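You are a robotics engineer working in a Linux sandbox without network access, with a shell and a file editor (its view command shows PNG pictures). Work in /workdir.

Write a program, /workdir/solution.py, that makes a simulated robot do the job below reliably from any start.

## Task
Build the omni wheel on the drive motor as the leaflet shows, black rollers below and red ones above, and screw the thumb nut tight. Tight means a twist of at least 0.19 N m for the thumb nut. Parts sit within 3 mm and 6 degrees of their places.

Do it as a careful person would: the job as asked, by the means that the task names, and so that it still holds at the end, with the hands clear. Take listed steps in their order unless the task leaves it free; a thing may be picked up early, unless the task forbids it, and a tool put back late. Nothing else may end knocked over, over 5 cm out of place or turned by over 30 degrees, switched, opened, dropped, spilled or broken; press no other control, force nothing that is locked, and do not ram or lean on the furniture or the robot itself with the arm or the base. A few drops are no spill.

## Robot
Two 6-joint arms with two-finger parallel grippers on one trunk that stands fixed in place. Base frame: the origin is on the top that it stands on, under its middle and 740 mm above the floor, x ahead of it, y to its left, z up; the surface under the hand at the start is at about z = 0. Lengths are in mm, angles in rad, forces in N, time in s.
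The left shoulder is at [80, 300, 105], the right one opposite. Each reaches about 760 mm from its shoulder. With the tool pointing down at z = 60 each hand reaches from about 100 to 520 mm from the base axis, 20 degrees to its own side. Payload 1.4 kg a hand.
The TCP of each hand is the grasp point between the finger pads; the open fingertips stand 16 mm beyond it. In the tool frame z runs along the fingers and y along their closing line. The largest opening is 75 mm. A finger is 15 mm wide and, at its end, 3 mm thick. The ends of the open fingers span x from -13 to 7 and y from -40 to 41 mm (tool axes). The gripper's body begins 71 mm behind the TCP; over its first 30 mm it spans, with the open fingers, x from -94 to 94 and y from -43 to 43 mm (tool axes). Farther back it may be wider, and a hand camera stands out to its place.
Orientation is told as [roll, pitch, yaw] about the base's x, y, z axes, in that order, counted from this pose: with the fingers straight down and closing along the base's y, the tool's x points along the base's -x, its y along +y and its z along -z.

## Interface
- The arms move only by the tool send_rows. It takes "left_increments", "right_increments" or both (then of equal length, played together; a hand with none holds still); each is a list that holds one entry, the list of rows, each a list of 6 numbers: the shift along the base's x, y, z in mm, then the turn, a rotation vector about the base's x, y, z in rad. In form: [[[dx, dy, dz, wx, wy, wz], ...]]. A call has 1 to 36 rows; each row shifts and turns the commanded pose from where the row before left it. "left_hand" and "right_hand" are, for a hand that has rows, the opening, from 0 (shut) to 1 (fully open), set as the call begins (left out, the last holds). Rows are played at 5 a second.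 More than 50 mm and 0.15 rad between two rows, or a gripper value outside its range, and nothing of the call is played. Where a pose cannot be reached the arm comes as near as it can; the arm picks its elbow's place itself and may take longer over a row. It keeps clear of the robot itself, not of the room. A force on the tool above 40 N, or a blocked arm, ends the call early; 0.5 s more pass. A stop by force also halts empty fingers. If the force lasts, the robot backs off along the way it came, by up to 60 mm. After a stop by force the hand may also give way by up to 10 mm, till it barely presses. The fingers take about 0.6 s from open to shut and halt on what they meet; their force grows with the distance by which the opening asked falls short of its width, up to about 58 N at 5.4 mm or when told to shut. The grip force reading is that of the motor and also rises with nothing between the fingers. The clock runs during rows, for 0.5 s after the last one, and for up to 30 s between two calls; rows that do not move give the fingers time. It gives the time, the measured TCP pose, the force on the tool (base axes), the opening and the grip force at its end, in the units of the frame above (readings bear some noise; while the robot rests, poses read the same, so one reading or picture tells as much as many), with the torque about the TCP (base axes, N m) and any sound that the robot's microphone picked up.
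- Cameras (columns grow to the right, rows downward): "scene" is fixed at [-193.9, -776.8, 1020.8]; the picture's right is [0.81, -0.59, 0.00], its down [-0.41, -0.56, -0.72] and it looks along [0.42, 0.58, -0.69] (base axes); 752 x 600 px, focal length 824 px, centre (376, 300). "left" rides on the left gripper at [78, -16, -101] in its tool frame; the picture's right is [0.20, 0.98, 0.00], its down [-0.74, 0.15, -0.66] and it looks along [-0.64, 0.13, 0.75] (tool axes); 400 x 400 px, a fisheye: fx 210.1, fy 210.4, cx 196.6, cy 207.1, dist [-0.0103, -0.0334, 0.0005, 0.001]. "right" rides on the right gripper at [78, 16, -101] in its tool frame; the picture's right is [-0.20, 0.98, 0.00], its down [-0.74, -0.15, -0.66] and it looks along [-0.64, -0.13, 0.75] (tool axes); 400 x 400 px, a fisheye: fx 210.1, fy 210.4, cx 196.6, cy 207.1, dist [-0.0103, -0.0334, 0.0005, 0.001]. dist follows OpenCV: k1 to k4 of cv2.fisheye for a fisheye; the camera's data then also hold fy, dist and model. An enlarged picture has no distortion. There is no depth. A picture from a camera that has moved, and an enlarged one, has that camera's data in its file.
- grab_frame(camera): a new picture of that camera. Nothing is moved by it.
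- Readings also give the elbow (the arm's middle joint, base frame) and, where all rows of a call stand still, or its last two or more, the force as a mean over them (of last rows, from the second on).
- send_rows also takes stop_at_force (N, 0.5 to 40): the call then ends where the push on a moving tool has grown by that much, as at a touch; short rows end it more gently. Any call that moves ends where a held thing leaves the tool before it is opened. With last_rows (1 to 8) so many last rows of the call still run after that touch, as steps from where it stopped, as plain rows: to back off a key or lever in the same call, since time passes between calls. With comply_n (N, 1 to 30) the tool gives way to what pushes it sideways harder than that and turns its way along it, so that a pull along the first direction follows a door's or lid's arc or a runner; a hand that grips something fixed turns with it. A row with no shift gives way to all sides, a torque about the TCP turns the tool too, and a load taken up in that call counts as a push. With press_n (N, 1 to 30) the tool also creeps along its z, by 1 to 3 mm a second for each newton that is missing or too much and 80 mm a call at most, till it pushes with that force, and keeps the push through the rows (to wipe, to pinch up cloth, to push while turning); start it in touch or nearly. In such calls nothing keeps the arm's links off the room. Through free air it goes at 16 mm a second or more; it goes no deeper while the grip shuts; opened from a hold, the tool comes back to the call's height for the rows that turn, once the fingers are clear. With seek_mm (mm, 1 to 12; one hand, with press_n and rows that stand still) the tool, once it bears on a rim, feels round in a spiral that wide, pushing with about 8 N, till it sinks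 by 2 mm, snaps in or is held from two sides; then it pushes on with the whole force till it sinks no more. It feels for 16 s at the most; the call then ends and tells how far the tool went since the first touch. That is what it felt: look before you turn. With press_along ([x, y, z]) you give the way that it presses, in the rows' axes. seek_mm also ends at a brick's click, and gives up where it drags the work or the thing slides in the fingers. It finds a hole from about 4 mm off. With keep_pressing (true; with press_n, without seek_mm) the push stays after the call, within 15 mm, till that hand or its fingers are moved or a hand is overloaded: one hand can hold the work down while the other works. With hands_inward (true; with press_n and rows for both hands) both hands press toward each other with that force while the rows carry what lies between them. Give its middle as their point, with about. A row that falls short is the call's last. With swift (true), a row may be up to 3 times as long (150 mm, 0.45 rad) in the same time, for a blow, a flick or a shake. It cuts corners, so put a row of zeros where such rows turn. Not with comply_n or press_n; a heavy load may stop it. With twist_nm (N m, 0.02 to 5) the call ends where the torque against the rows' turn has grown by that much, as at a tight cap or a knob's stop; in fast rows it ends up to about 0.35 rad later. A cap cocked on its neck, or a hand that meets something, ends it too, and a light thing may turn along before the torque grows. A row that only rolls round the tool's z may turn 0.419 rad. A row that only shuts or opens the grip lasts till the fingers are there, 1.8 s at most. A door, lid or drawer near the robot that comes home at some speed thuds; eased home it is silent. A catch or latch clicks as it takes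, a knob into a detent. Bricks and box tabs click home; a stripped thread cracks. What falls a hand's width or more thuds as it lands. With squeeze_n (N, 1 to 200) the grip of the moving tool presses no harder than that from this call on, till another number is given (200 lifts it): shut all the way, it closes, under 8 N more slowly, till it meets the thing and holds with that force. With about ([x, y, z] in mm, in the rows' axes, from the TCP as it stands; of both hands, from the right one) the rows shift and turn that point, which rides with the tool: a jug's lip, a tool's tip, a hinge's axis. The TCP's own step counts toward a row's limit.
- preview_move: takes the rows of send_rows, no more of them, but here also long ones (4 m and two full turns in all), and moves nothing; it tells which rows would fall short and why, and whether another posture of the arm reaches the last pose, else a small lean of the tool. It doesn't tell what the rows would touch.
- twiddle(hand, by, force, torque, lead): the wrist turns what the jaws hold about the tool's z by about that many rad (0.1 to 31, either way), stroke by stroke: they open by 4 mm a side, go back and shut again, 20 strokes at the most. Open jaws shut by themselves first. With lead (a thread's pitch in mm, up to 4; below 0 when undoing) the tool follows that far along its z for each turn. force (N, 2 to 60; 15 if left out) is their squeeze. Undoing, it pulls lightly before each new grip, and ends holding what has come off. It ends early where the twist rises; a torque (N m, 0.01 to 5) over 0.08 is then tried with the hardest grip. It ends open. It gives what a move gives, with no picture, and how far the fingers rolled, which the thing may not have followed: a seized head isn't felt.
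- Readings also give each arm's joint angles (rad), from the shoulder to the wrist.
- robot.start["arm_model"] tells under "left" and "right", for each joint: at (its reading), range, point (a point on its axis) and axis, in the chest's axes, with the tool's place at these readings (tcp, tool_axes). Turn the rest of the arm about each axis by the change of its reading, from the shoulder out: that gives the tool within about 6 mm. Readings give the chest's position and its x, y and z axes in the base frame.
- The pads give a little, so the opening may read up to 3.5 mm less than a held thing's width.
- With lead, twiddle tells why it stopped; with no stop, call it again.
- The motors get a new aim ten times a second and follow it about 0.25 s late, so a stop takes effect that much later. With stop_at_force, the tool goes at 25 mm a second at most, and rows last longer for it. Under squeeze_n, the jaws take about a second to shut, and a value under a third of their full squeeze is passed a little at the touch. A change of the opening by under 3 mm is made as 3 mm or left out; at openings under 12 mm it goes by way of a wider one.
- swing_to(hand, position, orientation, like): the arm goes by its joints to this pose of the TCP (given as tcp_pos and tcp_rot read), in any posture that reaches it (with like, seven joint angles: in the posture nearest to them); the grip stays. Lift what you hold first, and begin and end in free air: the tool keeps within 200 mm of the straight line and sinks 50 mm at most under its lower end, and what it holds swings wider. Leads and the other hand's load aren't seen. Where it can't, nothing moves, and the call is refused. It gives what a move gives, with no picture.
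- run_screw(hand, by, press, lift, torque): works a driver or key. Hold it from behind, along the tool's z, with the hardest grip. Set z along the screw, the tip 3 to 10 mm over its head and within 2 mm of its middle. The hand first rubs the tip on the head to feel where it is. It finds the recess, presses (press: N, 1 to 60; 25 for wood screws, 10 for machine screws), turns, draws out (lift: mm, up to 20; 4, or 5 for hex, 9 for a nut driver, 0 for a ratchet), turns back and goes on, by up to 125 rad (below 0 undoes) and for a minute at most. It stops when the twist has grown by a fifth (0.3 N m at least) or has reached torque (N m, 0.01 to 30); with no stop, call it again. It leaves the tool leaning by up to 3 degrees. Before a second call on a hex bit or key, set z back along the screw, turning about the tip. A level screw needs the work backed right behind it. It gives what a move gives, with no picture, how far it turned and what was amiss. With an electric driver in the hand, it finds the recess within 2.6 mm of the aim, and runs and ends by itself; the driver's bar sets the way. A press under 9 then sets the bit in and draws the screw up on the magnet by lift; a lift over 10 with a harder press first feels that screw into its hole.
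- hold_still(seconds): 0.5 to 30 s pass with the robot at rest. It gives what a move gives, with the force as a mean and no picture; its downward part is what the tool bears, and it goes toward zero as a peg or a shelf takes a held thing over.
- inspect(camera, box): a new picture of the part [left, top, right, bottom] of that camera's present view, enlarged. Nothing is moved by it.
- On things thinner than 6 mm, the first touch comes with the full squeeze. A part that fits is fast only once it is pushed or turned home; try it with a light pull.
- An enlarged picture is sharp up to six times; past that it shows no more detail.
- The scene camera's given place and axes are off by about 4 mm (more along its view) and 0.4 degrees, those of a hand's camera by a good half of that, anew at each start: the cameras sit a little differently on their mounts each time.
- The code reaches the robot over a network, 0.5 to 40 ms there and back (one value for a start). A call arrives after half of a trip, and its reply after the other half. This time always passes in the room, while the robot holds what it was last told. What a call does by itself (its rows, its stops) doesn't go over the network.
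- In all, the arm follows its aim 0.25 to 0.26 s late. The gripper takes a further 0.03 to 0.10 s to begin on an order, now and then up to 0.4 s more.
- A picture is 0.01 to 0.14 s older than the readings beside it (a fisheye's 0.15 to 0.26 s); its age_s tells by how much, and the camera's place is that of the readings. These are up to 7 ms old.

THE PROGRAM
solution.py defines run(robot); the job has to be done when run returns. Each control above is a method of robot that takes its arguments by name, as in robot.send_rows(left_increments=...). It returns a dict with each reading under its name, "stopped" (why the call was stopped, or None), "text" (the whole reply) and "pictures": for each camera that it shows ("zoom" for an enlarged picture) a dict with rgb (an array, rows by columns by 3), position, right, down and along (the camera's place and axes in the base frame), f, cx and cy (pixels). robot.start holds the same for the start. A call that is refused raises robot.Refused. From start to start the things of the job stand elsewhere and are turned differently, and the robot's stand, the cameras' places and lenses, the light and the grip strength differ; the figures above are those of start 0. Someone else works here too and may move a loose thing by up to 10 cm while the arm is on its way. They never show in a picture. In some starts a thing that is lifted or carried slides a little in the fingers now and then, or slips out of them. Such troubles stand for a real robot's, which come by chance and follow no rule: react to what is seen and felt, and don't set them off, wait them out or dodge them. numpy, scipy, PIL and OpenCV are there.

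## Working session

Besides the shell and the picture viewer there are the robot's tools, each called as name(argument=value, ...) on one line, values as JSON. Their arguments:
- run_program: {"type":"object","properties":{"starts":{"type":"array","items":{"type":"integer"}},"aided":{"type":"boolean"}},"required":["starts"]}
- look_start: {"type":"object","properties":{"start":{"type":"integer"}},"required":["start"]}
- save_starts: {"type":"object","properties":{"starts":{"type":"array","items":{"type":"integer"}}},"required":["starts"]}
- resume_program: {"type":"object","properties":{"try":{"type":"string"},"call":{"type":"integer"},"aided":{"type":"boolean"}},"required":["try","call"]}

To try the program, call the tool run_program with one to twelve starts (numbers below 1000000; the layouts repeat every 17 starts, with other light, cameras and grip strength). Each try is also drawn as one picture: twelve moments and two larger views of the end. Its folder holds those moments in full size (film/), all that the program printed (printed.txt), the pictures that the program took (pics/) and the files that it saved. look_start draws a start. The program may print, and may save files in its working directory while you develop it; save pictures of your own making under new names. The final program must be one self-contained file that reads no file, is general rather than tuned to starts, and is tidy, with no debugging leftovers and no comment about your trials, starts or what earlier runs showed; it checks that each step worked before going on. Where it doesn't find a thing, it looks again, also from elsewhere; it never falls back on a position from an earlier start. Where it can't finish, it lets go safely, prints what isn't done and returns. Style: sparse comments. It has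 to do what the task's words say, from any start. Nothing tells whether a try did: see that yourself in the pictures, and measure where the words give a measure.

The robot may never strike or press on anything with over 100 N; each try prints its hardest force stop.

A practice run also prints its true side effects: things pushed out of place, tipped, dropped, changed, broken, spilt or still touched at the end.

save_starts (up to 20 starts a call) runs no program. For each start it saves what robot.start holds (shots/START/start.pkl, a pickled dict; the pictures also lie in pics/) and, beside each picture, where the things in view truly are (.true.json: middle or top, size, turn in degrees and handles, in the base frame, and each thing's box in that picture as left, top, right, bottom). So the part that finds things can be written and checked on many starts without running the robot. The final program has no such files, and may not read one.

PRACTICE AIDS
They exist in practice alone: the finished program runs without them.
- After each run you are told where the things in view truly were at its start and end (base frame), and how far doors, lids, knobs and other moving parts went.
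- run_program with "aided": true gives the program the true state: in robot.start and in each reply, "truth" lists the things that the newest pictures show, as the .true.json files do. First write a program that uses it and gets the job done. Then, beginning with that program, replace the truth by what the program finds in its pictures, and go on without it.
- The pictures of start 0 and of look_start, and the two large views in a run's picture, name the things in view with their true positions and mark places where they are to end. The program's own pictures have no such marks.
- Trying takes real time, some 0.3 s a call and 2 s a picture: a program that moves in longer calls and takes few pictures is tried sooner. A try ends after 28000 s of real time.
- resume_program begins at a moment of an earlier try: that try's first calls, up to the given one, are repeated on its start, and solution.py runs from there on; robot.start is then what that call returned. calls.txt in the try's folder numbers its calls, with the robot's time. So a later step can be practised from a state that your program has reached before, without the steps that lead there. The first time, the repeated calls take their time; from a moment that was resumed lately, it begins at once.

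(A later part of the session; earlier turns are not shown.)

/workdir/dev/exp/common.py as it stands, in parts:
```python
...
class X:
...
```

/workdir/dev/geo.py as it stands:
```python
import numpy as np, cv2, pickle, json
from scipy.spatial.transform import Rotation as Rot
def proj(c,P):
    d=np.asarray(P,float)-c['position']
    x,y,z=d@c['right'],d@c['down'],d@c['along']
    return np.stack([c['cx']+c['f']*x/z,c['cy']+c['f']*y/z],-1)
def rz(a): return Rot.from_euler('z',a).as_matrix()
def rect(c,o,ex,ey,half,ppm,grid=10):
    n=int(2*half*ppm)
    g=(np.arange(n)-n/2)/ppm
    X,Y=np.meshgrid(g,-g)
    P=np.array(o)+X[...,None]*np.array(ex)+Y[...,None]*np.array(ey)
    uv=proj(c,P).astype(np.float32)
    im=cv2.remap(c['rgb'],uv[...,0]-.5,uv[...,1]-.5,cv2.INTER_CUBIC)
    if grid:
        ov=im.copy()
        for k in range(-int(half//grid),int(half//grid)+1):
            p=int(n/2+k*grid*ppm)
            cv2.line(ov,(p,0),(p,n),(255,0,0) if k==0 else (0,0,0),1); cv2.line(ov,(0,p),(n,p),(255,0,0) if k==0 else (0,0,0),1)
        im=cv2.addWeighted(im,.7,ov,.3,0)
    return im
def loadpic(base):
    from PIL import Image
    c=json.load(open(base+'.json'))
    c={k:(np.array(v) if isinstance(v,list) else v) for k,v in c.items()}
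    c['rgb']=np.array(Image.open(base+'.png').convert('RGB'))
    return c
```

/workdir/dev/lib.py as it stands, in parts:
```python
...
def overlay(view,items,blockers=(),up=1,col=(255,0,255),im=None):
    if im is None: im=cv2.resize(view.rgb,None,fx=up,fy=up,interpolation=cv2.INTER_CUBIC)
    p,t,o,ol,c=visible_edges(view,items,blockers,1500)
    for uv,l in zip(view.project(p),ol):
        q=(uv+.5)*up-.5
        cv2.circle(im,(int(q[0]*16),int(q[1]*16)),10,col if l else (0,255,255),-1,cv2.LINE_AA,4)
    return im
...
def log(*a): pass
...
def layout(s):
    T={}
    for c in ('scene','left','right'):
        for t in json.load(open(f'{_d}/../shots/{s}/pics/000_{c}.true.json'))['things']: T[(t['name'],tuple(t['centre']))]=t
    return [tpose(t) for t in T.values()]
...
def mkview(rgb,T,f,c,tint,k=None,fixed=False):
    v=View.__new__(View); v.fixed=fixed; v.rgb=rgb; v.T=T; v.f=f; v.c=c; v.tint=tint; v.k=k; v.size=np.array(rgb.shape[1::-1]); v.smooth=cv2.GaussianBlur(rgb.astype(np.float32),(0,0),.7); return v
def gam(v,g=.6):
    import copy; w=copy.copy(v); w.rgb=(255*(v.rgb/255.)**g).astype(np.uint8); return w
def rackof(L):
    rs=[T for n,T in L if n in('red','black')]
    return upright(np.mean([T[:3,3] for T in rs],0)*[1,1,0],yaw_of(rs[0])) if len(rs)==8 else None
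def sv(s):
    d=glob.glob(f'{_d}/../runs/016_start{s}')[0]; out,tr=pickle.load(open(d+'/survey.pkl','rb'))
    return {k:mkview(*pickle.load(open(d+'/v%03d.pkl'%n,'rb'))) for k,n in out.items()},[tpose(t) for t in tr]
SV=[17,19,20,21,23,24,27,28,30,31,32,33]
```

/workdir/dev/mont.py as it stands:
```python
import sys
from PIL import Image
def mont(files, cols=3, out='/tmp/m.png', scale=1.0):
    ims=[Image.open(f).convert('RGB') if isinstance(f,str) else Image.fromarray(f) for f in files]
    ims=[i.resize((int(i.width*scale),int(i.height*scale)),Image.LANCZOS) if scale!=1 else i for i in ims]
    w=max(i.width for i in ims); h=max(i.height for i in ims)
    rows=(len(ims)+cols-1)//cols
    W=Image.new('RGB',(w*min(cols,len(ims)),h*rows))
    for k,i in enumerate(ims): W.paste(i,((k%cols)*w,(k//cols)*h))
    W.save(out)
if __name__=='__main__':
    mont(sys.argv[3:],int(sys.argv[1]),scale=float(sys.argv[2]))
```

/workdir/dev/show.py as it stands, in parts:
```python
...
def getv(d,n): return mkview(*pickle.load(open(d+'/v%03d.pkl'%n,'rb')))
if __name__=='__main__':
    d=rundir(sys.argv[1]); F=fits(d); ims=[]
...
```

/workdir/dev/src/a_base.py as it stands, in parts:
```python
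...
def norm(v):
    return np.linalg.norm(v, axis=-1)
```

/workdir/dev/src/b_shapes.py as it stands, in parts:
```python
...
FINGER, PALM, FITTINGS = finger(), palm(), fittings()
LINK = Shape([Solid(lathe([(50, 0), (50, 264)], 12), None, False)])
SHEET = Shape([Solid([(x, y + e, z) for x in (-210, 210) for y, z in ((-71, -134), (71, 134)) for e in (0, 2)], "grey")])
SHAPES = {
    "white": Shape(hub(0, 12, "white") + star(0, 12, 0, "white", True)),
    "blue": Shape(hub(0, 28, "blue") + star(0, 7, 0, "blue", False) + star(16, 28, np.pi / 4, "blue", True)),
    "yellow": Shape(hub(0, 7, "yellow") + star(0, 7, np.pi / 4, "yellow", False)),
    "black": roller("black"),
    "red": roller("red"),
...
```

```bash
cd /workdir/dev; cat src/h_work.py
```

```text
# ---------------------------------------------------------------- handling the parts

ANCHOR = pose([0, 0, 110])
OPENING = {"white": (54, 44), "blue": (54, 44), "yellow": (54, 44), "black": (41, 36), "red": (41, 36), "nut": (54, 47)}
WIDTH = {"white": 34, "blue": 34, "yellow": 34, "black": 26, "red": 26, "nut": 35}
SQUEEZE = {"black": 22, "red": 22, "nut": 22}
TIGHT = 0.42  # N m at the wrist, of which up to 0.17 is its own friction

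Plan = collections.namedtuple("Plan", "cost arm thing seat tool turn", defaults=[None] * 5)


class Work(Bench):
    """Takes parts and fits them, watching through the hand's camera.

    self.seen is the motor's pose as that camera sees it, so it shares the errors of the hand's readings.
    """

    def __init__(self, robot):
        super().__init__(robot)
        self.seen = None
        self.failures = 0
        self.tight = False
        self.rng = np.random.default_rng(0)

    def top_plate(self):
        return [t for t in self.wheel if t.name in PLATES or t.name == "motor"][-1]

    def free_seats(self, name):
        if name not in ROLLERS:
            return [pose(UP * (PLATES[name][0] if name in PLATES else NUT_SEAT))]
        plate = self.top_plate()
        places = [plate.T @ L for L in seats(plate.name)]
        return [L for L in places if all(norm(t.place - L[:3, 3]) > 20 for t in self.fitted(name))]

    def hold_at_seat(self, arm, name, seat, tool, room, bound=np.inf):
        if name == "nut":
            return best_sweep(arm, self.motor, tool, room, OPENING[name][1])[:2]
        rise = 10 if name in ROLLERS else 132 - seat[2, 3]
        return best_hold(arm, self.motor @ seat, tool, grips(name)[1], room, OPENING[name][1], (0, rise), bound)

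    def options(self, name):
        """Arms and holds, the cheapest first; after a failure their order is shaken up."""
        return sorted(((c + (arm is not self.arm) + self.rng.uniform(0, 2 * self.failures), arm, tool)
                       for c, tool in grips(name)[0] for arm in self.arms), key=lambda option: option[0])

    def choose(self, name, seat):
        """The best arm, part and hold for bringing a part to a seat, or with no seat just for taking it."""
        sources = [(t, self.room(t.place)) for t in self.named(name)]
        room, best = self.room(self.motor[:3, 3]), Plan(np.inf)
        for cost, arm, tool in self.options(name):
            if seat is not None and cost < best.cost:
                more, turn = self.hold_at_seat(arm, name, seat, tool, room, best.cost - cost)
                cost += np.inf if turn is None else more
            for thing, around in sources if cost < best.cost else []:
                more, turn = best_hold(arm, thing.T, tool, grips(name)[1], around, OPENING[name][0], (0, 20), best.cost - cost)
                if turn is not None:
                    best = Plan(cost + more, arm, thing, seat, tool, turn)
        return best

    def see(self, name, T, known):
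        """A close look at one part."""
        view = self.arm.camera.zoom(outline(name, T), 8)
        found = fit([view], [(SHAPES[name], np.eye(4))], T, (T, known), self.arm.parts())
        if found.score < 0.45:
            found = lock_on(view, name, scattered(T, 2, 5), self.arm.parts())
        if found.merit < 0.4:
            raise Setback("the " + name + " is out of sight")
        return alike(name, found.T, T)

    def spot(self, name, T, riders=()):
        """Finds a thing in the hand camera's whole view: where it is thought to be, or else nearby."""
        view, blockers = self.arm.camera.whole(), self.arm.with_load()
        best = lock_on(view, name, scattered(T, 3 if name == "motor" else 2), blockers, riders)
        if best.merit < 0.55 or name == "motor" and not riders:
            others = [lock_on(view, name, [S for L in lookalikes(name, rough, riders) for S in scattered(L, 1)],
                              blockers, riders) for rough in [best.T] + hunt(view, name, T[:3, 3], 130, 3)]
            best = max([best] + others, key=lambda f: f.merit - norm(f.T[:3, 3] - T[:3, 3]) / 1000)
        log('spot', name, best.score, best.count, o6(offset(best.T, T)))
        if best.merit < 0.5:
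            raise Setback("the " + name + " is not where it was")
        return best.T

    def close_in(self, name, X, tool, heights):
        """Brings the open hand to its hold on a part, and gives the part's pose."""
        arm = self.arm
        for height in heights:
            error = offset(shifted(X @ tool, height * UP), arm.T)
            log('pick', height, o6(error))
            if norm(error[:2]) < 1.5 and abs(error[2]) < 2 and norm(error[3:]) < 3 * DEG:
                break
            if norm(error[:3]) > 7 or norm(error[3:]) > 3 * DEG:
                arm.glide(nudged(arm.T, error))
            else:
                arm.trim(arm.T[:3, 3], error[:3])
            X = self.see(name, X, spread(4, 2))
        if norm(offset(X @ tool, arm.T)[:3]) > 5:
            raise Setback("the hand does not get to the " + name)
        return X

    def take(self, plan):
        arm, thing, name = self.arm, plan.thing, plan.thing.name
        self.travel(arm.eased(shifted(thing.T @ plan.turn @ plan.tool, 55 * UP)), OPENING[name][0])
        X = alike(name, self.spot(name, thing.T), thing.T)
        if norm(X[:2, 3] - thing.place[:2]) > 30 or abs(yaw_of(inv(thing.T) @ X)) > 15 * DEG:
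            thing.T = upright([*X[:2, 3], thing.place[2]], yaw_of(X))
            raise Moved("the " + name + " has been moved")
        X = self.close_in(name, self.see(name, X @ plan.turn, spread(8, 5)), plan.tool, (20, 0, 0, 0, 0))
        arm.grip(0, 7, squeeze_n=SQUEEZE.get(name, 200))
        log('gap', arm.gap, arm.reply[arm.side + '_grasp_force'])
        if abs(arm.gap - WIDTH[name]) > 5:
            raise Setback("the " + name + " is not gripped")
        arm.load = Thing(name, inv(arm.T) @ X)
        self.things.remove(thing)
        arm.glide(shifted(arm.T, 40 * UP))
        arm.load.T = inv(arm.T) @ self.see(name, arm.held(), spread(4, 5))
        log('held', o6(offset(inv(arm.load.T), plan.tool)), arm.gap)

    def set_down(self):
        """Lays the held part on a bare spot of the table, as near to its middle as may be."""
        arm, name, view = self.arm, self.arm.load.name, self.scene.whole()
        size = norm(arm.load.shape.points[:, :2]).max() + 20
        parts = cKDTree(np.concatenate([apply(T, shape.skin(8)) for shape, T in self.parts()]))
        spots = np.array(list(itertools.product(range(120, 481, 30), range(-300, 301, 30), [14 * (name in ROLLERS)])))
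        bare = view.shows(spots[:, None] + np.r_[ring(size, 0, 12), ring(size / 2, 0, 6)], "green").mean(1)
        costs = norm(spots - [250, 0, 0]) + 1000 * (1 - bare) + self.rng.uniform(0, 60, len(spots))
        turns_ = [(0.0, turned(2, a * DEG)) for a in range(0, 360, 15)]
        for spot in spots[np.argsort(costs)]:
            if parts.query(spot)[0] > size:
                lying = pose(spot, turn_between(arm.held()[:3, 2], UP) @ arm.held()[:3, :3])
                turn = best_hold(arm, lying, inv(arm.load.T), turns_, self.room(spot), OPENING[name][1], (0, 20), 8)[1]
                if turn is not None:
                    break
        else:
            raise Setback("there is no room to lay the " + name + " down")
        T = lying @ turn @ inv(arm.load.T)
        self.travel(arm.eased(shifted(T, 45 * UP)))
        arm.glide(shifted(T, -5 * UP), 6)
        arm.grip(OPENING[name][1], 4)
        arm.load = None
        self.things.append(Thing(name, lying @ turn))
        arm.glide(shifted(arm.T, 55 * UP), 10)

    def find_wheel(self):
        Y = self.spot("motor", self.motor, self.wheel_parts(np.eye(4))[1:])
        if norm((Y @ ANCHOR)[:2, 3] - self.motor[:2, 3]) > 30 or abs(yaw_of(inv(self.motor) @ Y)) > 15 * DEG:
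            self.motor = upright((Y @ ANCHOR)[:3, 3] * [1, 1, 0], yaw_of(Y))
            raise Moved("the motor has been moved")
        self.seen = Y

    def refit_wheel(self, views, known, without=None):
        A = self.seen @ ANCHOR
        blockers = self.arm.with_load() + ([(without.shape, self.seen @ without.T)] if without else [])
        found = fit(views, self.wheel_parts(inv(ANCHOR), without), A, (A, known), blockers)
        self.seen = found.T @ inv(ANCHOR)
        if found.score < 0.4:
            self.find_wheel()

    def sight(self, known=spread(3, 1.2)):
        """Sees the held part and the wheel together."""
        arm, load, X, top = self.arm, self.arm.load, self.arm.held(), self.top_plate()
        wide = apply(self.seen, ring(45, 60, 8) if top.name == "motor" else ring(60, top.place[2] + 6, 12))
        views = [arm.camera.zoom(outline(load.name, X), 8), arm.camera.zoom(np.r_[wide, [X[:3, 3]]], 6)]
        blockers = arm.parts() + self.wheel_parts(self.seen)
        found = fit(views, [(load.shape, np.eye(4))], X, (X, spread(2, 3)), blockers, (10, 5, 3))
        load.T = inv(arm.T) @ (alike(load.name, found.T, X) if found.score > 0.45 else self.see(load.name, X, spread(5, 8)))
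        self.refit_wheel(views, known)
        if top.name != "motor":
            P = self.seen @ top.T
            P = fit(views, [(top.shape, np.eye(4))], P, (P, spread(1, [0.5, 0.5, 2])),
                    arm.with_load() + self.wheel_parts(self.seen, top), (6, 3)).T
            self.turn_plate(top, yaw_of(inv(self.seen) @ P))
            self.seen = P @ inv(top.T)

    def turn_plate(self, plate, yaw):
        """Notes a plate's play on the shaft; its rollers turn with it."""
        turn = turned(2, np.clip(wrap(yaw, np.pi / 2), -0.07, 0.07) - yaw_of(plate.T))
        for t in self.wheel:
            if t is plate or ROLLERS.get(t.name) == plate.name:
                t.T = turn @ t.T

    def line_up(self, base, seat, height, tolerance):
        """Brings the held part over a seat (in the frame of a fitted part) so that the shoulder would lower it there."""
        arm = self.arm
        for tries in range(6):
            X, goal = arm.held(), self.seen @ base.T @ seat
            above = turn_between(self.seen[:3, 2], UP) @ (X[:3, 3] - goal[:3, 3])
            lowered = arm.chain.forward(arm.raised(arm.q, -above[2])) @ arm.load.T
            miss = -above - (lowered[:3, 3] - X[:3, 3])
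            turn = rotvec(alike(arm.load.name, goal, lowered)[:3, :3] @ lowered[:3, :3].T)
            log('line', height, 'above', above[2], 'miss', miss[:2], 'turn', turn / DEG)
            coarse = abs(above[2] - height) > 9 or norm(miss[:2]) > 6 or norm(turn[:2]) > 3 * DEG
            if not coarse and (tries > 3 or norm(miss[:2]) < tolerance and abs(turn[2]) < 1.5 * tolerance * DEG):
                return above[2]
            if coarse:
                q = arm.chain.solve(nudged(lowered, np.r_[miss, turn]) @ inv(arm.load.T))
                arm.follow([arm.raised(q, height)], 10)
            else:
                arm.trim(X[:3, 3], [*miss[:2], (height - above[2]) * (abs(height - above[2]) > 3)], turn[2])
            self.sight()
        raise Setback("the " + arm.load.name + " does not get over its seat")

    def bring(self, seat):
        """Carries the part over its seat, clear above the shaft, and finds the wheel there."""
        arm = self.arm
        height = SHAFT_TOP + 25 - seat[2, 3] - arm.load.shape.points[:, 2].min() / 2
        self.travel(arm.raised(arm.chain.solve(self.motor @ seat @ inv(arm.load.T)), height))
        self.find_wheel()
        self.sight(spread(6, 3))

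    def lies(self, base, seat):
        """Where the held part is, seen from its seat."""
        return inv(self.seen @ base.T @ seat) @ self.arm.held()

    def locate(self, part, known):
        """Sees the wheel, and where a part that is no longer held lies on it: (pose, fit, the wide view)."""
        arm = self.arm
        views = [arm.camera.zoom(outline(part.name, self.seen @ part.T), 12),
                 arm.camera.zoom(apply(self.seen, np.r_[ring(62, 60, 12), ring(62, 130, 12)]), 6)]
        self.refit_wheel(views, spread(4, 1.5), part)
        X = self.seen @ part.T
        found = fit(views, [(part.shape, np.eye(4))], X, (X, known), arm.parts() + self.wheel_parts(self.seen, part))
        return inv(self.seen) @ alike(part.name, found.T, X), found, views[1]

    def let_go(self, seat):
        """Opens, draws the hand up, and sees that the part sits."""
        arm, part = self.arm, Thing(self.arm.load.name, seat)
        arm.grip(OPENING[part.name][1], 4)
        arm.load = None
        arm.glide(shifted(arm.T, 25 * UP), 8)
        lies, found, view = self.locate(part, spread(4, 5))
        error = offset(lies, seat)
        log('LIES', part.name, o6(error), found.score)
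        if found.score < 0.4 or norm(error[:3]) > 2.5 or norm(error[3:]) > 5 * DEG:
            raise Setback("the " + part.name + " does not sit")
        self.wheel.append(part)
        if part.name in PLATES:
            self.turn_plate(part, yaw_of(lies))
        arm.glide(shifted(arm.T, 30 * UP))

    def fit_plate(self, seat, turn):
        arm, level, base = self.arm, seat[2, 3], self.top_plate()
        at = lambda z: pose((z - base.place[2]) * UP) @ turn
        self.bring(pose(140 * UP) @ turn)
        self.line_up(base, at(140), 13, 1.5)
        arm.sink(self.line_up(base, at(123), 10, 0.9) + min(123 - level, 8), 0.005)
        for tries in range(6):
            self.sight()
            left = self.lies(base, at(level))[2, 3]
            log('plate left', left, o6(offset(self.lies(base, at(level)), np.eye(4))), 'read', arm.T[2, 3], arm.reply[arm.side + '_wrist_force'])
            if left < 1.5:
                break
            if left + level < 121.5 and left > 9 and tries < 3:
                arm.follow(arm.line(shifted(arm.T, -left * UP)), 5, extra=0.003)
            else:
                arm.rock(arm.held()[:3, 3], min(left, 6), 1.5, 3 * DEG)
        self.let_go(upright(level * UP, yaw_of(base.T)))

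    def fit_roller(self, place, turn):
        """Lowers the roller into its notches; where a pin catches, it lifts and aims a little aside."""
        arm, base = self.arm, self.top_plate()
        seat, caught = inv(base.T) @ place @ turn, []
        self.bring(place @ turn)
        self.line_up(base, seat, 42, 6)
        for _ in range(7):
            aim = min(np.arange(-3, 3.1, 0.25), key=lambda x: abs(x) + 3 * sum(max(1.2 - abs(x - c), 0) for c in caught))
            arm.sink(self.line_up(base, seat @ pose([aim, 0, 0]), 19.5, 0.6), 0.003)
            self.sight()
            lies = turn @ self.lies(base, seat)
            log('roller left', aim, o6(offset(lies @ inv(turn), np.eye(4))), 'read', arm.T[2, 3], arm.reply[arm.side + '_wrist_force'])
            if lies[2, 3] < 3:
                return self.let_go(base.T @ seat @ inv(turn))
            if lies[2, 3] > 9:
                caught.append((inv(turn) @ lies)[0, 3])
            arm.sink(lies[2, 3] - 20)
            self.sight()
        raise Setback("the " + arm.load.name + " roller does not go in")

    def screw_path(self, X, tool, angle, step, press=0.0):
        """Postures that turn the nut clockwise from pose X, and down its thread."""
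        return [self.arm.chain.solve(X @ upright(-(PITCH * a / (2 * np.pi) + press) * UP, -a) @ tool)
                for a in np.linspace(0, angle, int(angle / step) + 2)]

    def fit_nut(self, seat, turn):
        """Sets the nut on the end of the shaft and starts it on the thread."""
        arm, base = self.arm, self.wheel[0]
        self.bring(pose(141 * UP) @ turn)
        arm.sink(self.line_up(base, pose(141 * UP) @ turn, 8, 0.6) + 3, 0.003)
        for _ in range(4):
            self.sight()
            left = self.lies(base, pose(THREAD_TOP * UP))[2, 3]
            log('nut left', left)
            if left < 1.5:
                break
            arm.rock(arm.held()[:3, 3], min(left, 4), 1.5, 0)
        else:
            raise Setback("the nut does not go on the shaft")
        arm.follow(self.screw_path(arm.held(), inv(arm.load.T), 45 * DEG, 0.13, 1.5)[1:], 30)
        self.let_go(pose((THREAD_TOP + 0.2) * UP))

    def snug(self, path):
        """Turns the nut in short steps with the hardest grip; True once the wrist feels it tight."""
        arm, twists = self.arm, []
        arm.grip(0, 6, squeeze_n=200)
        for a, b in zip(path, path[1:]):
            arm.play([b + LAG * np.clip((b - a) / 0.002, -1, 1)] * 2)
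            twists.append(arm.twist)
            log('twist', arm.twist, (arm.q - b) * 1e3)
            if twists[-1] > TIGHT or len(twists) > 2 and min(twists[-3:]) > 0.8 * TIGHT:
                return True
        return False

    def tighten(self):
        """Screws the nut down stroke by stroke, with a light grip till it is nearly home."""
        nut, = self.fitted("nut")
        room = self.room(self.motor[:3, 3])
        sweeps = [(best_sweep(arm, self.motor, tool, room, OPENING["nut"][1]), c, arm, tool) for c, arm, tool in self.options("nut")]
        (_, turn, angle), _, arm, tool = min(sweeps, key=lambda s: s[0][0] + s[1])
        if turn is None:
            raise Setback("no hand can turn the nut")
        log('SWEEP', arm.side, angle / DEG, np.arccos(-tool[2, 2]) / DEG)
        self.use(arm)
        self.travel(arm.eased(shifted(self.motor @ nut.T @ turn @ tool, 45 * UP)), OPENING["nut"][0])
        self.find_wheel()
        self.close_in("nut", self.see("nut", self.seen @ nut.T @ turn, spread(5, 3)), tool, (20, 0, 0))
        self.find_wheel()
        for stroke in range(int(16 * np.pi / angle)):
            lies, found, _ = self.locate(nut, spread(2, 2))
            log('nut at', lies[:3, 3], found.score, 'yaw', yaw_of(self.seen) / DEG)
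            if found.score < 0.45:
                raise Setback("the nut is out of sight")
            nut.T = pose(lies[2, 3] * UP)
            X = self.seen @ nut.T @ turn
            error = offset(X @ tool, arm.T)
            if norm(error[:3]) > 2:
                arm.trim(arm.T[:3, 3], error[:3])
            if nut.place[2] > NUT_SEAT + 1.9 and not self.failures:
                path = self.screw_path(X, tool, angle, 0.13, 1.5 * (nut.place[2] > THREAD_TOP - 1.5))
                arm.follow(path[1:], 45, 0, wait=4, squeeze_n=15)
            else:
                self.tight = self.snug(self.screw_path(X, tool, angle, 0.1))
            arm.grip(OPENING["nut"][1], 4)
            if self.tight:
                break
            back = self.screw_path(X, tool, angle, 0.13)
            arm.follow(back[-2::-1], 45)
        arm.glide(shifted(arm.T, 25 * UP), 8)
        lies, found, _ = self.locate(nut, spread(2, 2))
        log('nut ends', lies[:3, 3], found.score, 'yaw', yaw_of(self.seen) / DEG)
        self.tight = self.tight and lies[2, 3] < NUT_SEAT + 2
        if not self.tight:
            raise Setback("the nut does not go home")

    def add(self, name):
        """Takes a part of this kind, unless a hand holds one, and fits it."""
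        places = self.free_seats(name)
        self.use(max(self.arms, key=lambda arm: (bool(arm.load), arm is self.arm)))
        if not self.arm.load:
            plan = max((self.choose(name, seat) for seat in places), key=lambda p: p.cost)
            plan = plan if plan.arm else self.choose(name, None)
            if not plan.arm:
                raise Setback("no " + name + " part is in sight and in reach")
            log('PLAN', name, plan.cost, plan.arm.side, 'pitch', np.arccos(-plan.tool[2, 2]) / DEG, plan.tool[:3, 3], plan.seat is not None and plan.seat[:3, 3])
            self.use(plan.arm)
            self.take(plan)
            places.sort(key=lambda seat: seat is not plan.seat)
        room = self.room(self.motor[:3, 3])
        for seat in places:
            turn = self.hold_at_seat(self.arm, name, seat, inv(self.arm.load.T), room)[1]
            if turn is not None:
                return (self.fit_plate if name in PLATES else self.fit_roller if name in ROLLERS else self.fit_nut)(seat, turn)
        self.set_down()
        raise Moved("the " + name + " needs another hold")

    def back_off(self):
        """Notes whether the part is still held, and lifts the hand clear."""
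        arm = self.arm
        arm.grip(None, 2)
        if arm.load and arm.gap < WIDTH[arm.load.name] - 12:
            arm.load = None
        if not arm.load:
            arm.grip(arm.gap + 10, 3)
        arm.glide(shifted(arm.T, 45 * UP), 10)
```

```bash
cd /workdir/dev; cat s2.py; cat exp/e12.py; ls ../runs | tail -12; grep -n "motor" ../runs/017_start21/log.txt | grep search | head -30
```

```text
# score distributions of survey candidates: true vs false
from lib import *
import sys,re,collections
G=collections.defaultdict(lambda:([],[]))
for d in sorted(glob.glob(f'../runs/{sys.argv[1]}_start*')):
    s=int(d.split('start')[-1]); L=layout(s%17); L+=[('rack',rackof(L))]
    for l in open(d+'/log.txt'):
        if l.startswith('PLAN'): break
        if l.startswith('search'):
            w=l.replace('[',' ').replace(']',' ').split(); cam,n=w[1:3]; m=float(w[7]); p=np.array(w[w.index('->')+1:][:2],float)
            e=min(norm(T[:2,3]-p) for k,T in L if k==n); G[(cam=='scene',n)][int(e>55)].append((int(m*100),s))
for k in sorted(G): print('scene' if k[0] else 'hand',k[1],'true',sorted(x[0] for x in G[k][0]),'false',sorted(G[k][1])[::-1][:4],len(G[k][1]))
def run(robot):
    w=Work(robot); w.begin(); w.survey()
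    # every default lookout on its own, to test the hand cameras
    for side,h in ((0,35),(1,35)):
        w.use(w.arms[side]); w.travel(w.arm.aloft(h,260),75)
        keep=w.things,w.motor; w.things=w.named('mast')+w.named('leaflet'); w.motor=None
        log('SOLO',side,h); w.look_over(w.arm.camera)
        pickle.dump((w.motor,[(x.name,x.T) for x in w.things]),open('solo%d.pkl'%side,'wb')); w.things,w.motor=keep
016_start27
016_start28
016_start30
016_start31
016_start32
016_start33
017_start18
017_start21
017_start22
017_start26
017_start27
017_start30
38:search scene motor rough [315.   -7.5] merit 0.66 574 at [312.3  -7.    0.3] -> [312.3  -7.    0. ] 115.48 0.90
83:search left motor rough [ 192.5 -150. ] merit 0.08 528 at [ 207.7 -156.7  -21.5] -> [ 211.5 -172.9    0. ] 71.54 1.16
85:search left motor rough [ 410.  -242.5] merit 0.33 502 at [ 426.6 -278.   -17.4] -> [ 431.3 -285.8    0. ] 66.75 3.20
87:search left motor rough [ 670.  -377.5] merit 0.96 57 at [ 688.7 -421.6   -9.7] -> [ 691.  -424.2    0. ] 112.80 1.33
146:search right motor rough [327.5  35. ] merit 0.63 541 at [317.6  20.9  16.4] -> [308.2   8.4   0. ] 113.31 4.51
```

```bash
cd /workdir/dev; cat > s3.py <<'E'
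from lib import *
import sys,re,collections
G=collections.defaultdict(lambda:([],[]))
for d in sorted(glob.glob(f'../runs/{sys.argv[1]}_start*')):
    s=int(d.split('start')[-1]); L=layout(s%17); L+=[('rack',rackof(L))]
    for l in open(d+'/log.txt'):
        if l.startswith('PLAN'): break
        if l.startswith('search'):
            w=l.replace('[',' ').replace(']',' ').split(); cam,n=w[1:3]; m=float(w[7]); p=np.array(w[w.index('->')+1:][:2],float)
            e=min(norm(T[:2,3]-p) for k,T in L if k==n); G[(cam=='scene',n)][int(e>55)].append((int(m*100),int(w[8]),s))
for k in sorted(G): print('scene' if k[0] else 'hand',k[1],'true',' '.join('%d/%d'%x[:2] for x in sorted(G[k][0])),'| false',sorted(G[k][1])[::-1][:3],len(G[k][1]))
E
python3 s3.py 017; cat s1.py; python3 s1.py 017
```

```text
hand black true 21/161 28/183 28/194 31/86 31/191 | false [(56, 177, 21), (48, 179, 21), (31, 188, 21)] 4
hand blue true 24/593 26/352 27/563 38/591 50/594 67/560 74/580 80/563 81/555 84/558 85/582 85/636 | false [(40, 381, 26), (38, 589, 30), (28, 597, 30)] 5
hand motor true 52/407 52/407 56/550 59/530 60/505 60/505 61/496 61/528 63/541 65/536 65/562 68/563 71/556 72/563 | false [(96, 57, 21), (33, 502, 21), (14, 495, 26)] 4
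hand nut true 81/152 82/138 83/142 84/144 84/148 84/152 84/154 85/149 85/152 85/154 87/140 88/144 89/149 | false [(41, 122, 27), (37, 119, 27), (36, 127, 27)] 3
hand rack true 52/462 55/500 70/299 71/367 71/437 71/448 74/424 74/449 76/392 77/399 81/396 82/400 | false [(50, 411, 21)] 1
hand red true 28/138 44/176 71/187 71/193 72/185 | false [(41, 58, 21)] 1
hand white true 59/710 64/633 64/665 68/664 70/606 72/616 72/631 72/656 73/515 79/693 80/379 80/393 | false [(17, 485, 30), (16, 619, 26), (16, 606, 26)] 6
hand yellow true 10/456 84/391 86/534 87/543 87/543 88/453 89/511 89/536 89/551 90/376 91/512 91/557 92/480 | false [(12, 472, 27), (8, 442, 27)] 2
scene black true 30/176 | false [(32, 191, 22), (22, 190, 22), (21, 189, 22)] 3
scene blue true 19/508 25/387 32/432 42/727 84/676 85/670 86/658 | false [(6, 746, 21)] 1
scene motor true 52/306 65/571 66/574 68/577 72/539 | false [(52, 157, 22), (31, 128, 22), (28, 16, 18)] 5
scene nut true 69/153 74/158 76/148 80/149 | false [(18, 140, 22), (17, 154, 22), (13, 135, 22)] 6
scene rack true 59/262 72/521 79/553 82/439 91/467 94/468 | false [] 0
scene red true 13/163 14/165 14/166 15/165 | false [] 0
scene white true 0/0 0/69 73/697 75/697 82/668 85/654 | false [(18, 375, 18), (12, 458, 18), (2, 159, 22)] 4
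scene yellow true 11/136 14/502 78/33 90/559 92/538 93/501 93/509 | false [(2, 558, 22), (2, 557, 22)] 2
# survey errors against the layout's truth
from lib import *
import sys
def err(M,things,L):
    out=[]
    for n in ['motor','white','blue','yellow','nut','rack','black','red']:
        got=[T for m,T in things if m==n]+([M] if n=='motor' and M is not None else []); tr=[T for m,T in L if m==n]
        if n=='rack': tr=[rackof(L)]
        e=[]
        for T in got:
            t=min(tr,key=lambda t:norm(t[:2,3]-T[:2,3])); e.append((norm(t[:2,3]-T[:2,3]),abs(wrap(yaw_of(T)-yaw_of(t),np.pi/2 if n in PLATES else np.pi))/DEG*(n!='nut')))
        out.append(n[:3]+(' -' if not e else '%s %.0f/%.0f'%('x%d'%len(e) if n in ROLLERS else '',*np.max(e,0))))
    return ' | '.join(out)
for d in sorted(glob.glob(f'../runs/{sys.argv[1]}_start*')):
    s=int(d.split('start')[-1]); L=layout(s%17)
    if s%17 in (6,11) or 1:
        for f in sorted(glob.glob(d+'/survey*.pkl'),key=lambda f:int(f.split('survey')[-1][:-4]))[:1]+sorted(glob.glob(d+'/solo*.pkl')):
            print(s,os.path.basename(f)[:-4],err(*pickle.load(open(f,'rb')),L))
18 survey26 mot 12/2 | whi 23/2 | blu 18/1 | yel 10/0 | nut 10/0 | rac 4/0 | blax4 4/0 | redx4 4/0
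18 solo0 mot 12/2 | whi 23/2 | blu 17/2 | yel 22/2 | nut 10/0 | rac 13/2 | blax4 15/2 | redx4 15/2
18 solo1 mot 19/2 | whi 17/2 | blu - | yel 26/2 | nut 22/0 | rac 14/1 | blax4 16/1 | redx4 17/1
21 survey21 mot 10/0 | whi 9/0 | blu - | yel 9/0 | nut 9/0 | rac 8/0 | blax4 9/0 | redx4 9/0
21 solo0 mot 566/2 | whi 6/2 | blu - | yel 4/2 | nut 19/0 | rac 151/43 | bla - | redx2 23/1
21 solo1 mot 12/2 | whi 16/2 | blu - | yel 4/2 | nut 14/0 | rac 20/2 | blax4 23/2 | redx4 22/2
22 survey34 mot 42/2 | whi 14/3 | blu 14/1 | yel 14/3 | nut 18/0 | rac 26/3 | blax4 28/3 | redx4 28/3
22 solo0 mot 42/2 | whi 16/3 | blu 7/3 | yel 15/3 | nut 19/0 | rac 28/3 | blax4 31/3 | redx4 30/3
22 solo1 mot 7/0 | whi 11/1 | blu 6/1 | yel 4/1 | nut 6/0 | rac 15/0 | blax4 16/0 | redx4 16/0
26 survey14 mot 11/1 | whi 6/0 | blu 6/3 | yel 6/0 | nut 6/0 | rac 6/0 | blax4 7/0 | redx4 6/0
26 solo0 mot 30/3 | whi 8/3 | blu - | yel 7/3 | nut 13/0 | rac 18/3 | blax4 21/3 | redx4 22/3
26 solo1 mot - | whi - | blu - | yel 22/1 | nut 29/0 | rac 31/1 | blax4 32/1 | redx4 32/1
27 survey12 mot 5/0 | whi 4/0 | blu 2/0 | yel 3/0 | nut 3/0 | rac 4/0 | blax4 4/0 | redx4 4/0
27 solo0 mot 44/1 | whi 13/0 | blu - | yel 12/0 | nut - | rac 13/1 | blax4 13/1 | redx4 14/1
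27 solo1 mot 5/1 | whi 8/1 | blu 16/2 | yel - | nut 6/0 | rac 4/2 | blax4 6/2 | redx4 6/2
30 survey12 mot 12/0 | whi 6/0 | blu 5/1 | yel 5/0 | nut 4/0 | rac 8/0 | blax4 9/0 | redx4 9/0
30 solo0 mot 32/2 | whi - | blu - | yel 5/2 | nut 12/0 | rac 12/3 | blax3 16/3 | redx4 15/3
30 solo1 mot 14/5 | whi 16/3 | blu 33/2 | yel 20/3 | nut 21/0 | rac 22/3 | blax4 26/3 | redx4 26/3
```

```bash
cd /workdir/dev; cat show.py; cat > s4.py <<'E'
# show lock_on results of a run for a name with low scores
from lib import *
import sys
def loads(f):
    f=open(f,'rb')
    while 1:
        try: yield pickle.load(f)
        except EOFError: return
SH=dict(SHAPES,FINGER=FINGER,PALM=PALM,LINK=LINK,SHEET=SHEET,FITTINGS=FITTINGS)
if __name__=='__main__':
    ims=[]
    for d in sorted(glob.glob(f'../runs/{sys.argv[1]}_start*')):
        s=int(d.split('start')[-1]); L=layout(s%17)
        for n,name,starts,bl,rid,T,sc in loads(d+'/locks.pkl'):
            if name in sys.argv[2].split(',') and sc<float(sys.argv[3]) and min(norm(X[:2,3]-T[:2,3]) for k,X in L if k==name)<55:
                v=mkview(*pickle.load(open(d+'/v%03d.pkl'%n,'rb')))
                im=overlay(gam(v),[(SHAPES[name],T)],[(SH[a],b) for a,b in bl]); im=cv2.resize(im,(330,330))
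                cv2.putText(im,f'{s} v{n} {sc:.2f}',(3,16),0,.55,(255,255,0),2); ims.append(im)
    ims=ims[:15]+[0*ims[0]]*(-len(ims[:15])%5)
    cv2.imwrite('/tmp/m.png',np.vstack([np.hstack(ims[k:k+5]) for k in range(0,len(ims),5)])[...,::-1])
E
python3 s4.py 017 blue,white,yellow 0.55
```

```text
from lib import *
import sys,glob
def rundir(a): return sorted(glob.glob(f'{_d}/../runs/*_start{a}' if a.isdigit() else f'{_d}/../runs/{a}'))[-1]
import lib; _d=os.path.dirname(os.path.abspath(lib.__file__))
def fits(d):
    f=open(d+'/fits.pkl','rb'); out=[]
    while True:
        try: out.append(pickle.load(f))
        except EOFError: return out
SH=dict(SHAPES,FINGER=FINGER,PALM=PALM,LINK=LINK,SHEET=SHEET,FITTINGS=FITTINGS)
def getv(d,n): return mkview(*pickle.load(open(d+'/v%03d.pkl'%n,'rb')))
if __name__=='__main__':
    d=rundir(sys.argv[1]); F=fits(d); ims=[]
    for a in sys.argv[2:]:
        raw=a.endswith('r'); n=int(a.rstrip('r')); v=gam(getv(d,n),.8); im=v.rgb.copy(); last={}
        for ns,parts,T0,prior,bl,reaches,T,sc in F:
            if n in ns and not raw: last[(parts[0][0],tuple((T[:3,3]/25).round()))]=(parts,T,bl)
        for k,(parts,T,bl) in enumerate(last.values()):
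            overlay(v,[(SH[s],T@L) for s,L in parts],[(SH[s],L) for s,L in bl],im=im,col=[(255,0,255),(255,120,0),(0,160,0)][k%3])
        cv2.putText(im,str(n),(4,16),0,.55,(255,0,0),2); ims.append(cv2.resize(im,(int(400*im.shape[1]/im.shape[0]),400))[:,:500])
    mont(ims,min(4,len(ims)))
```

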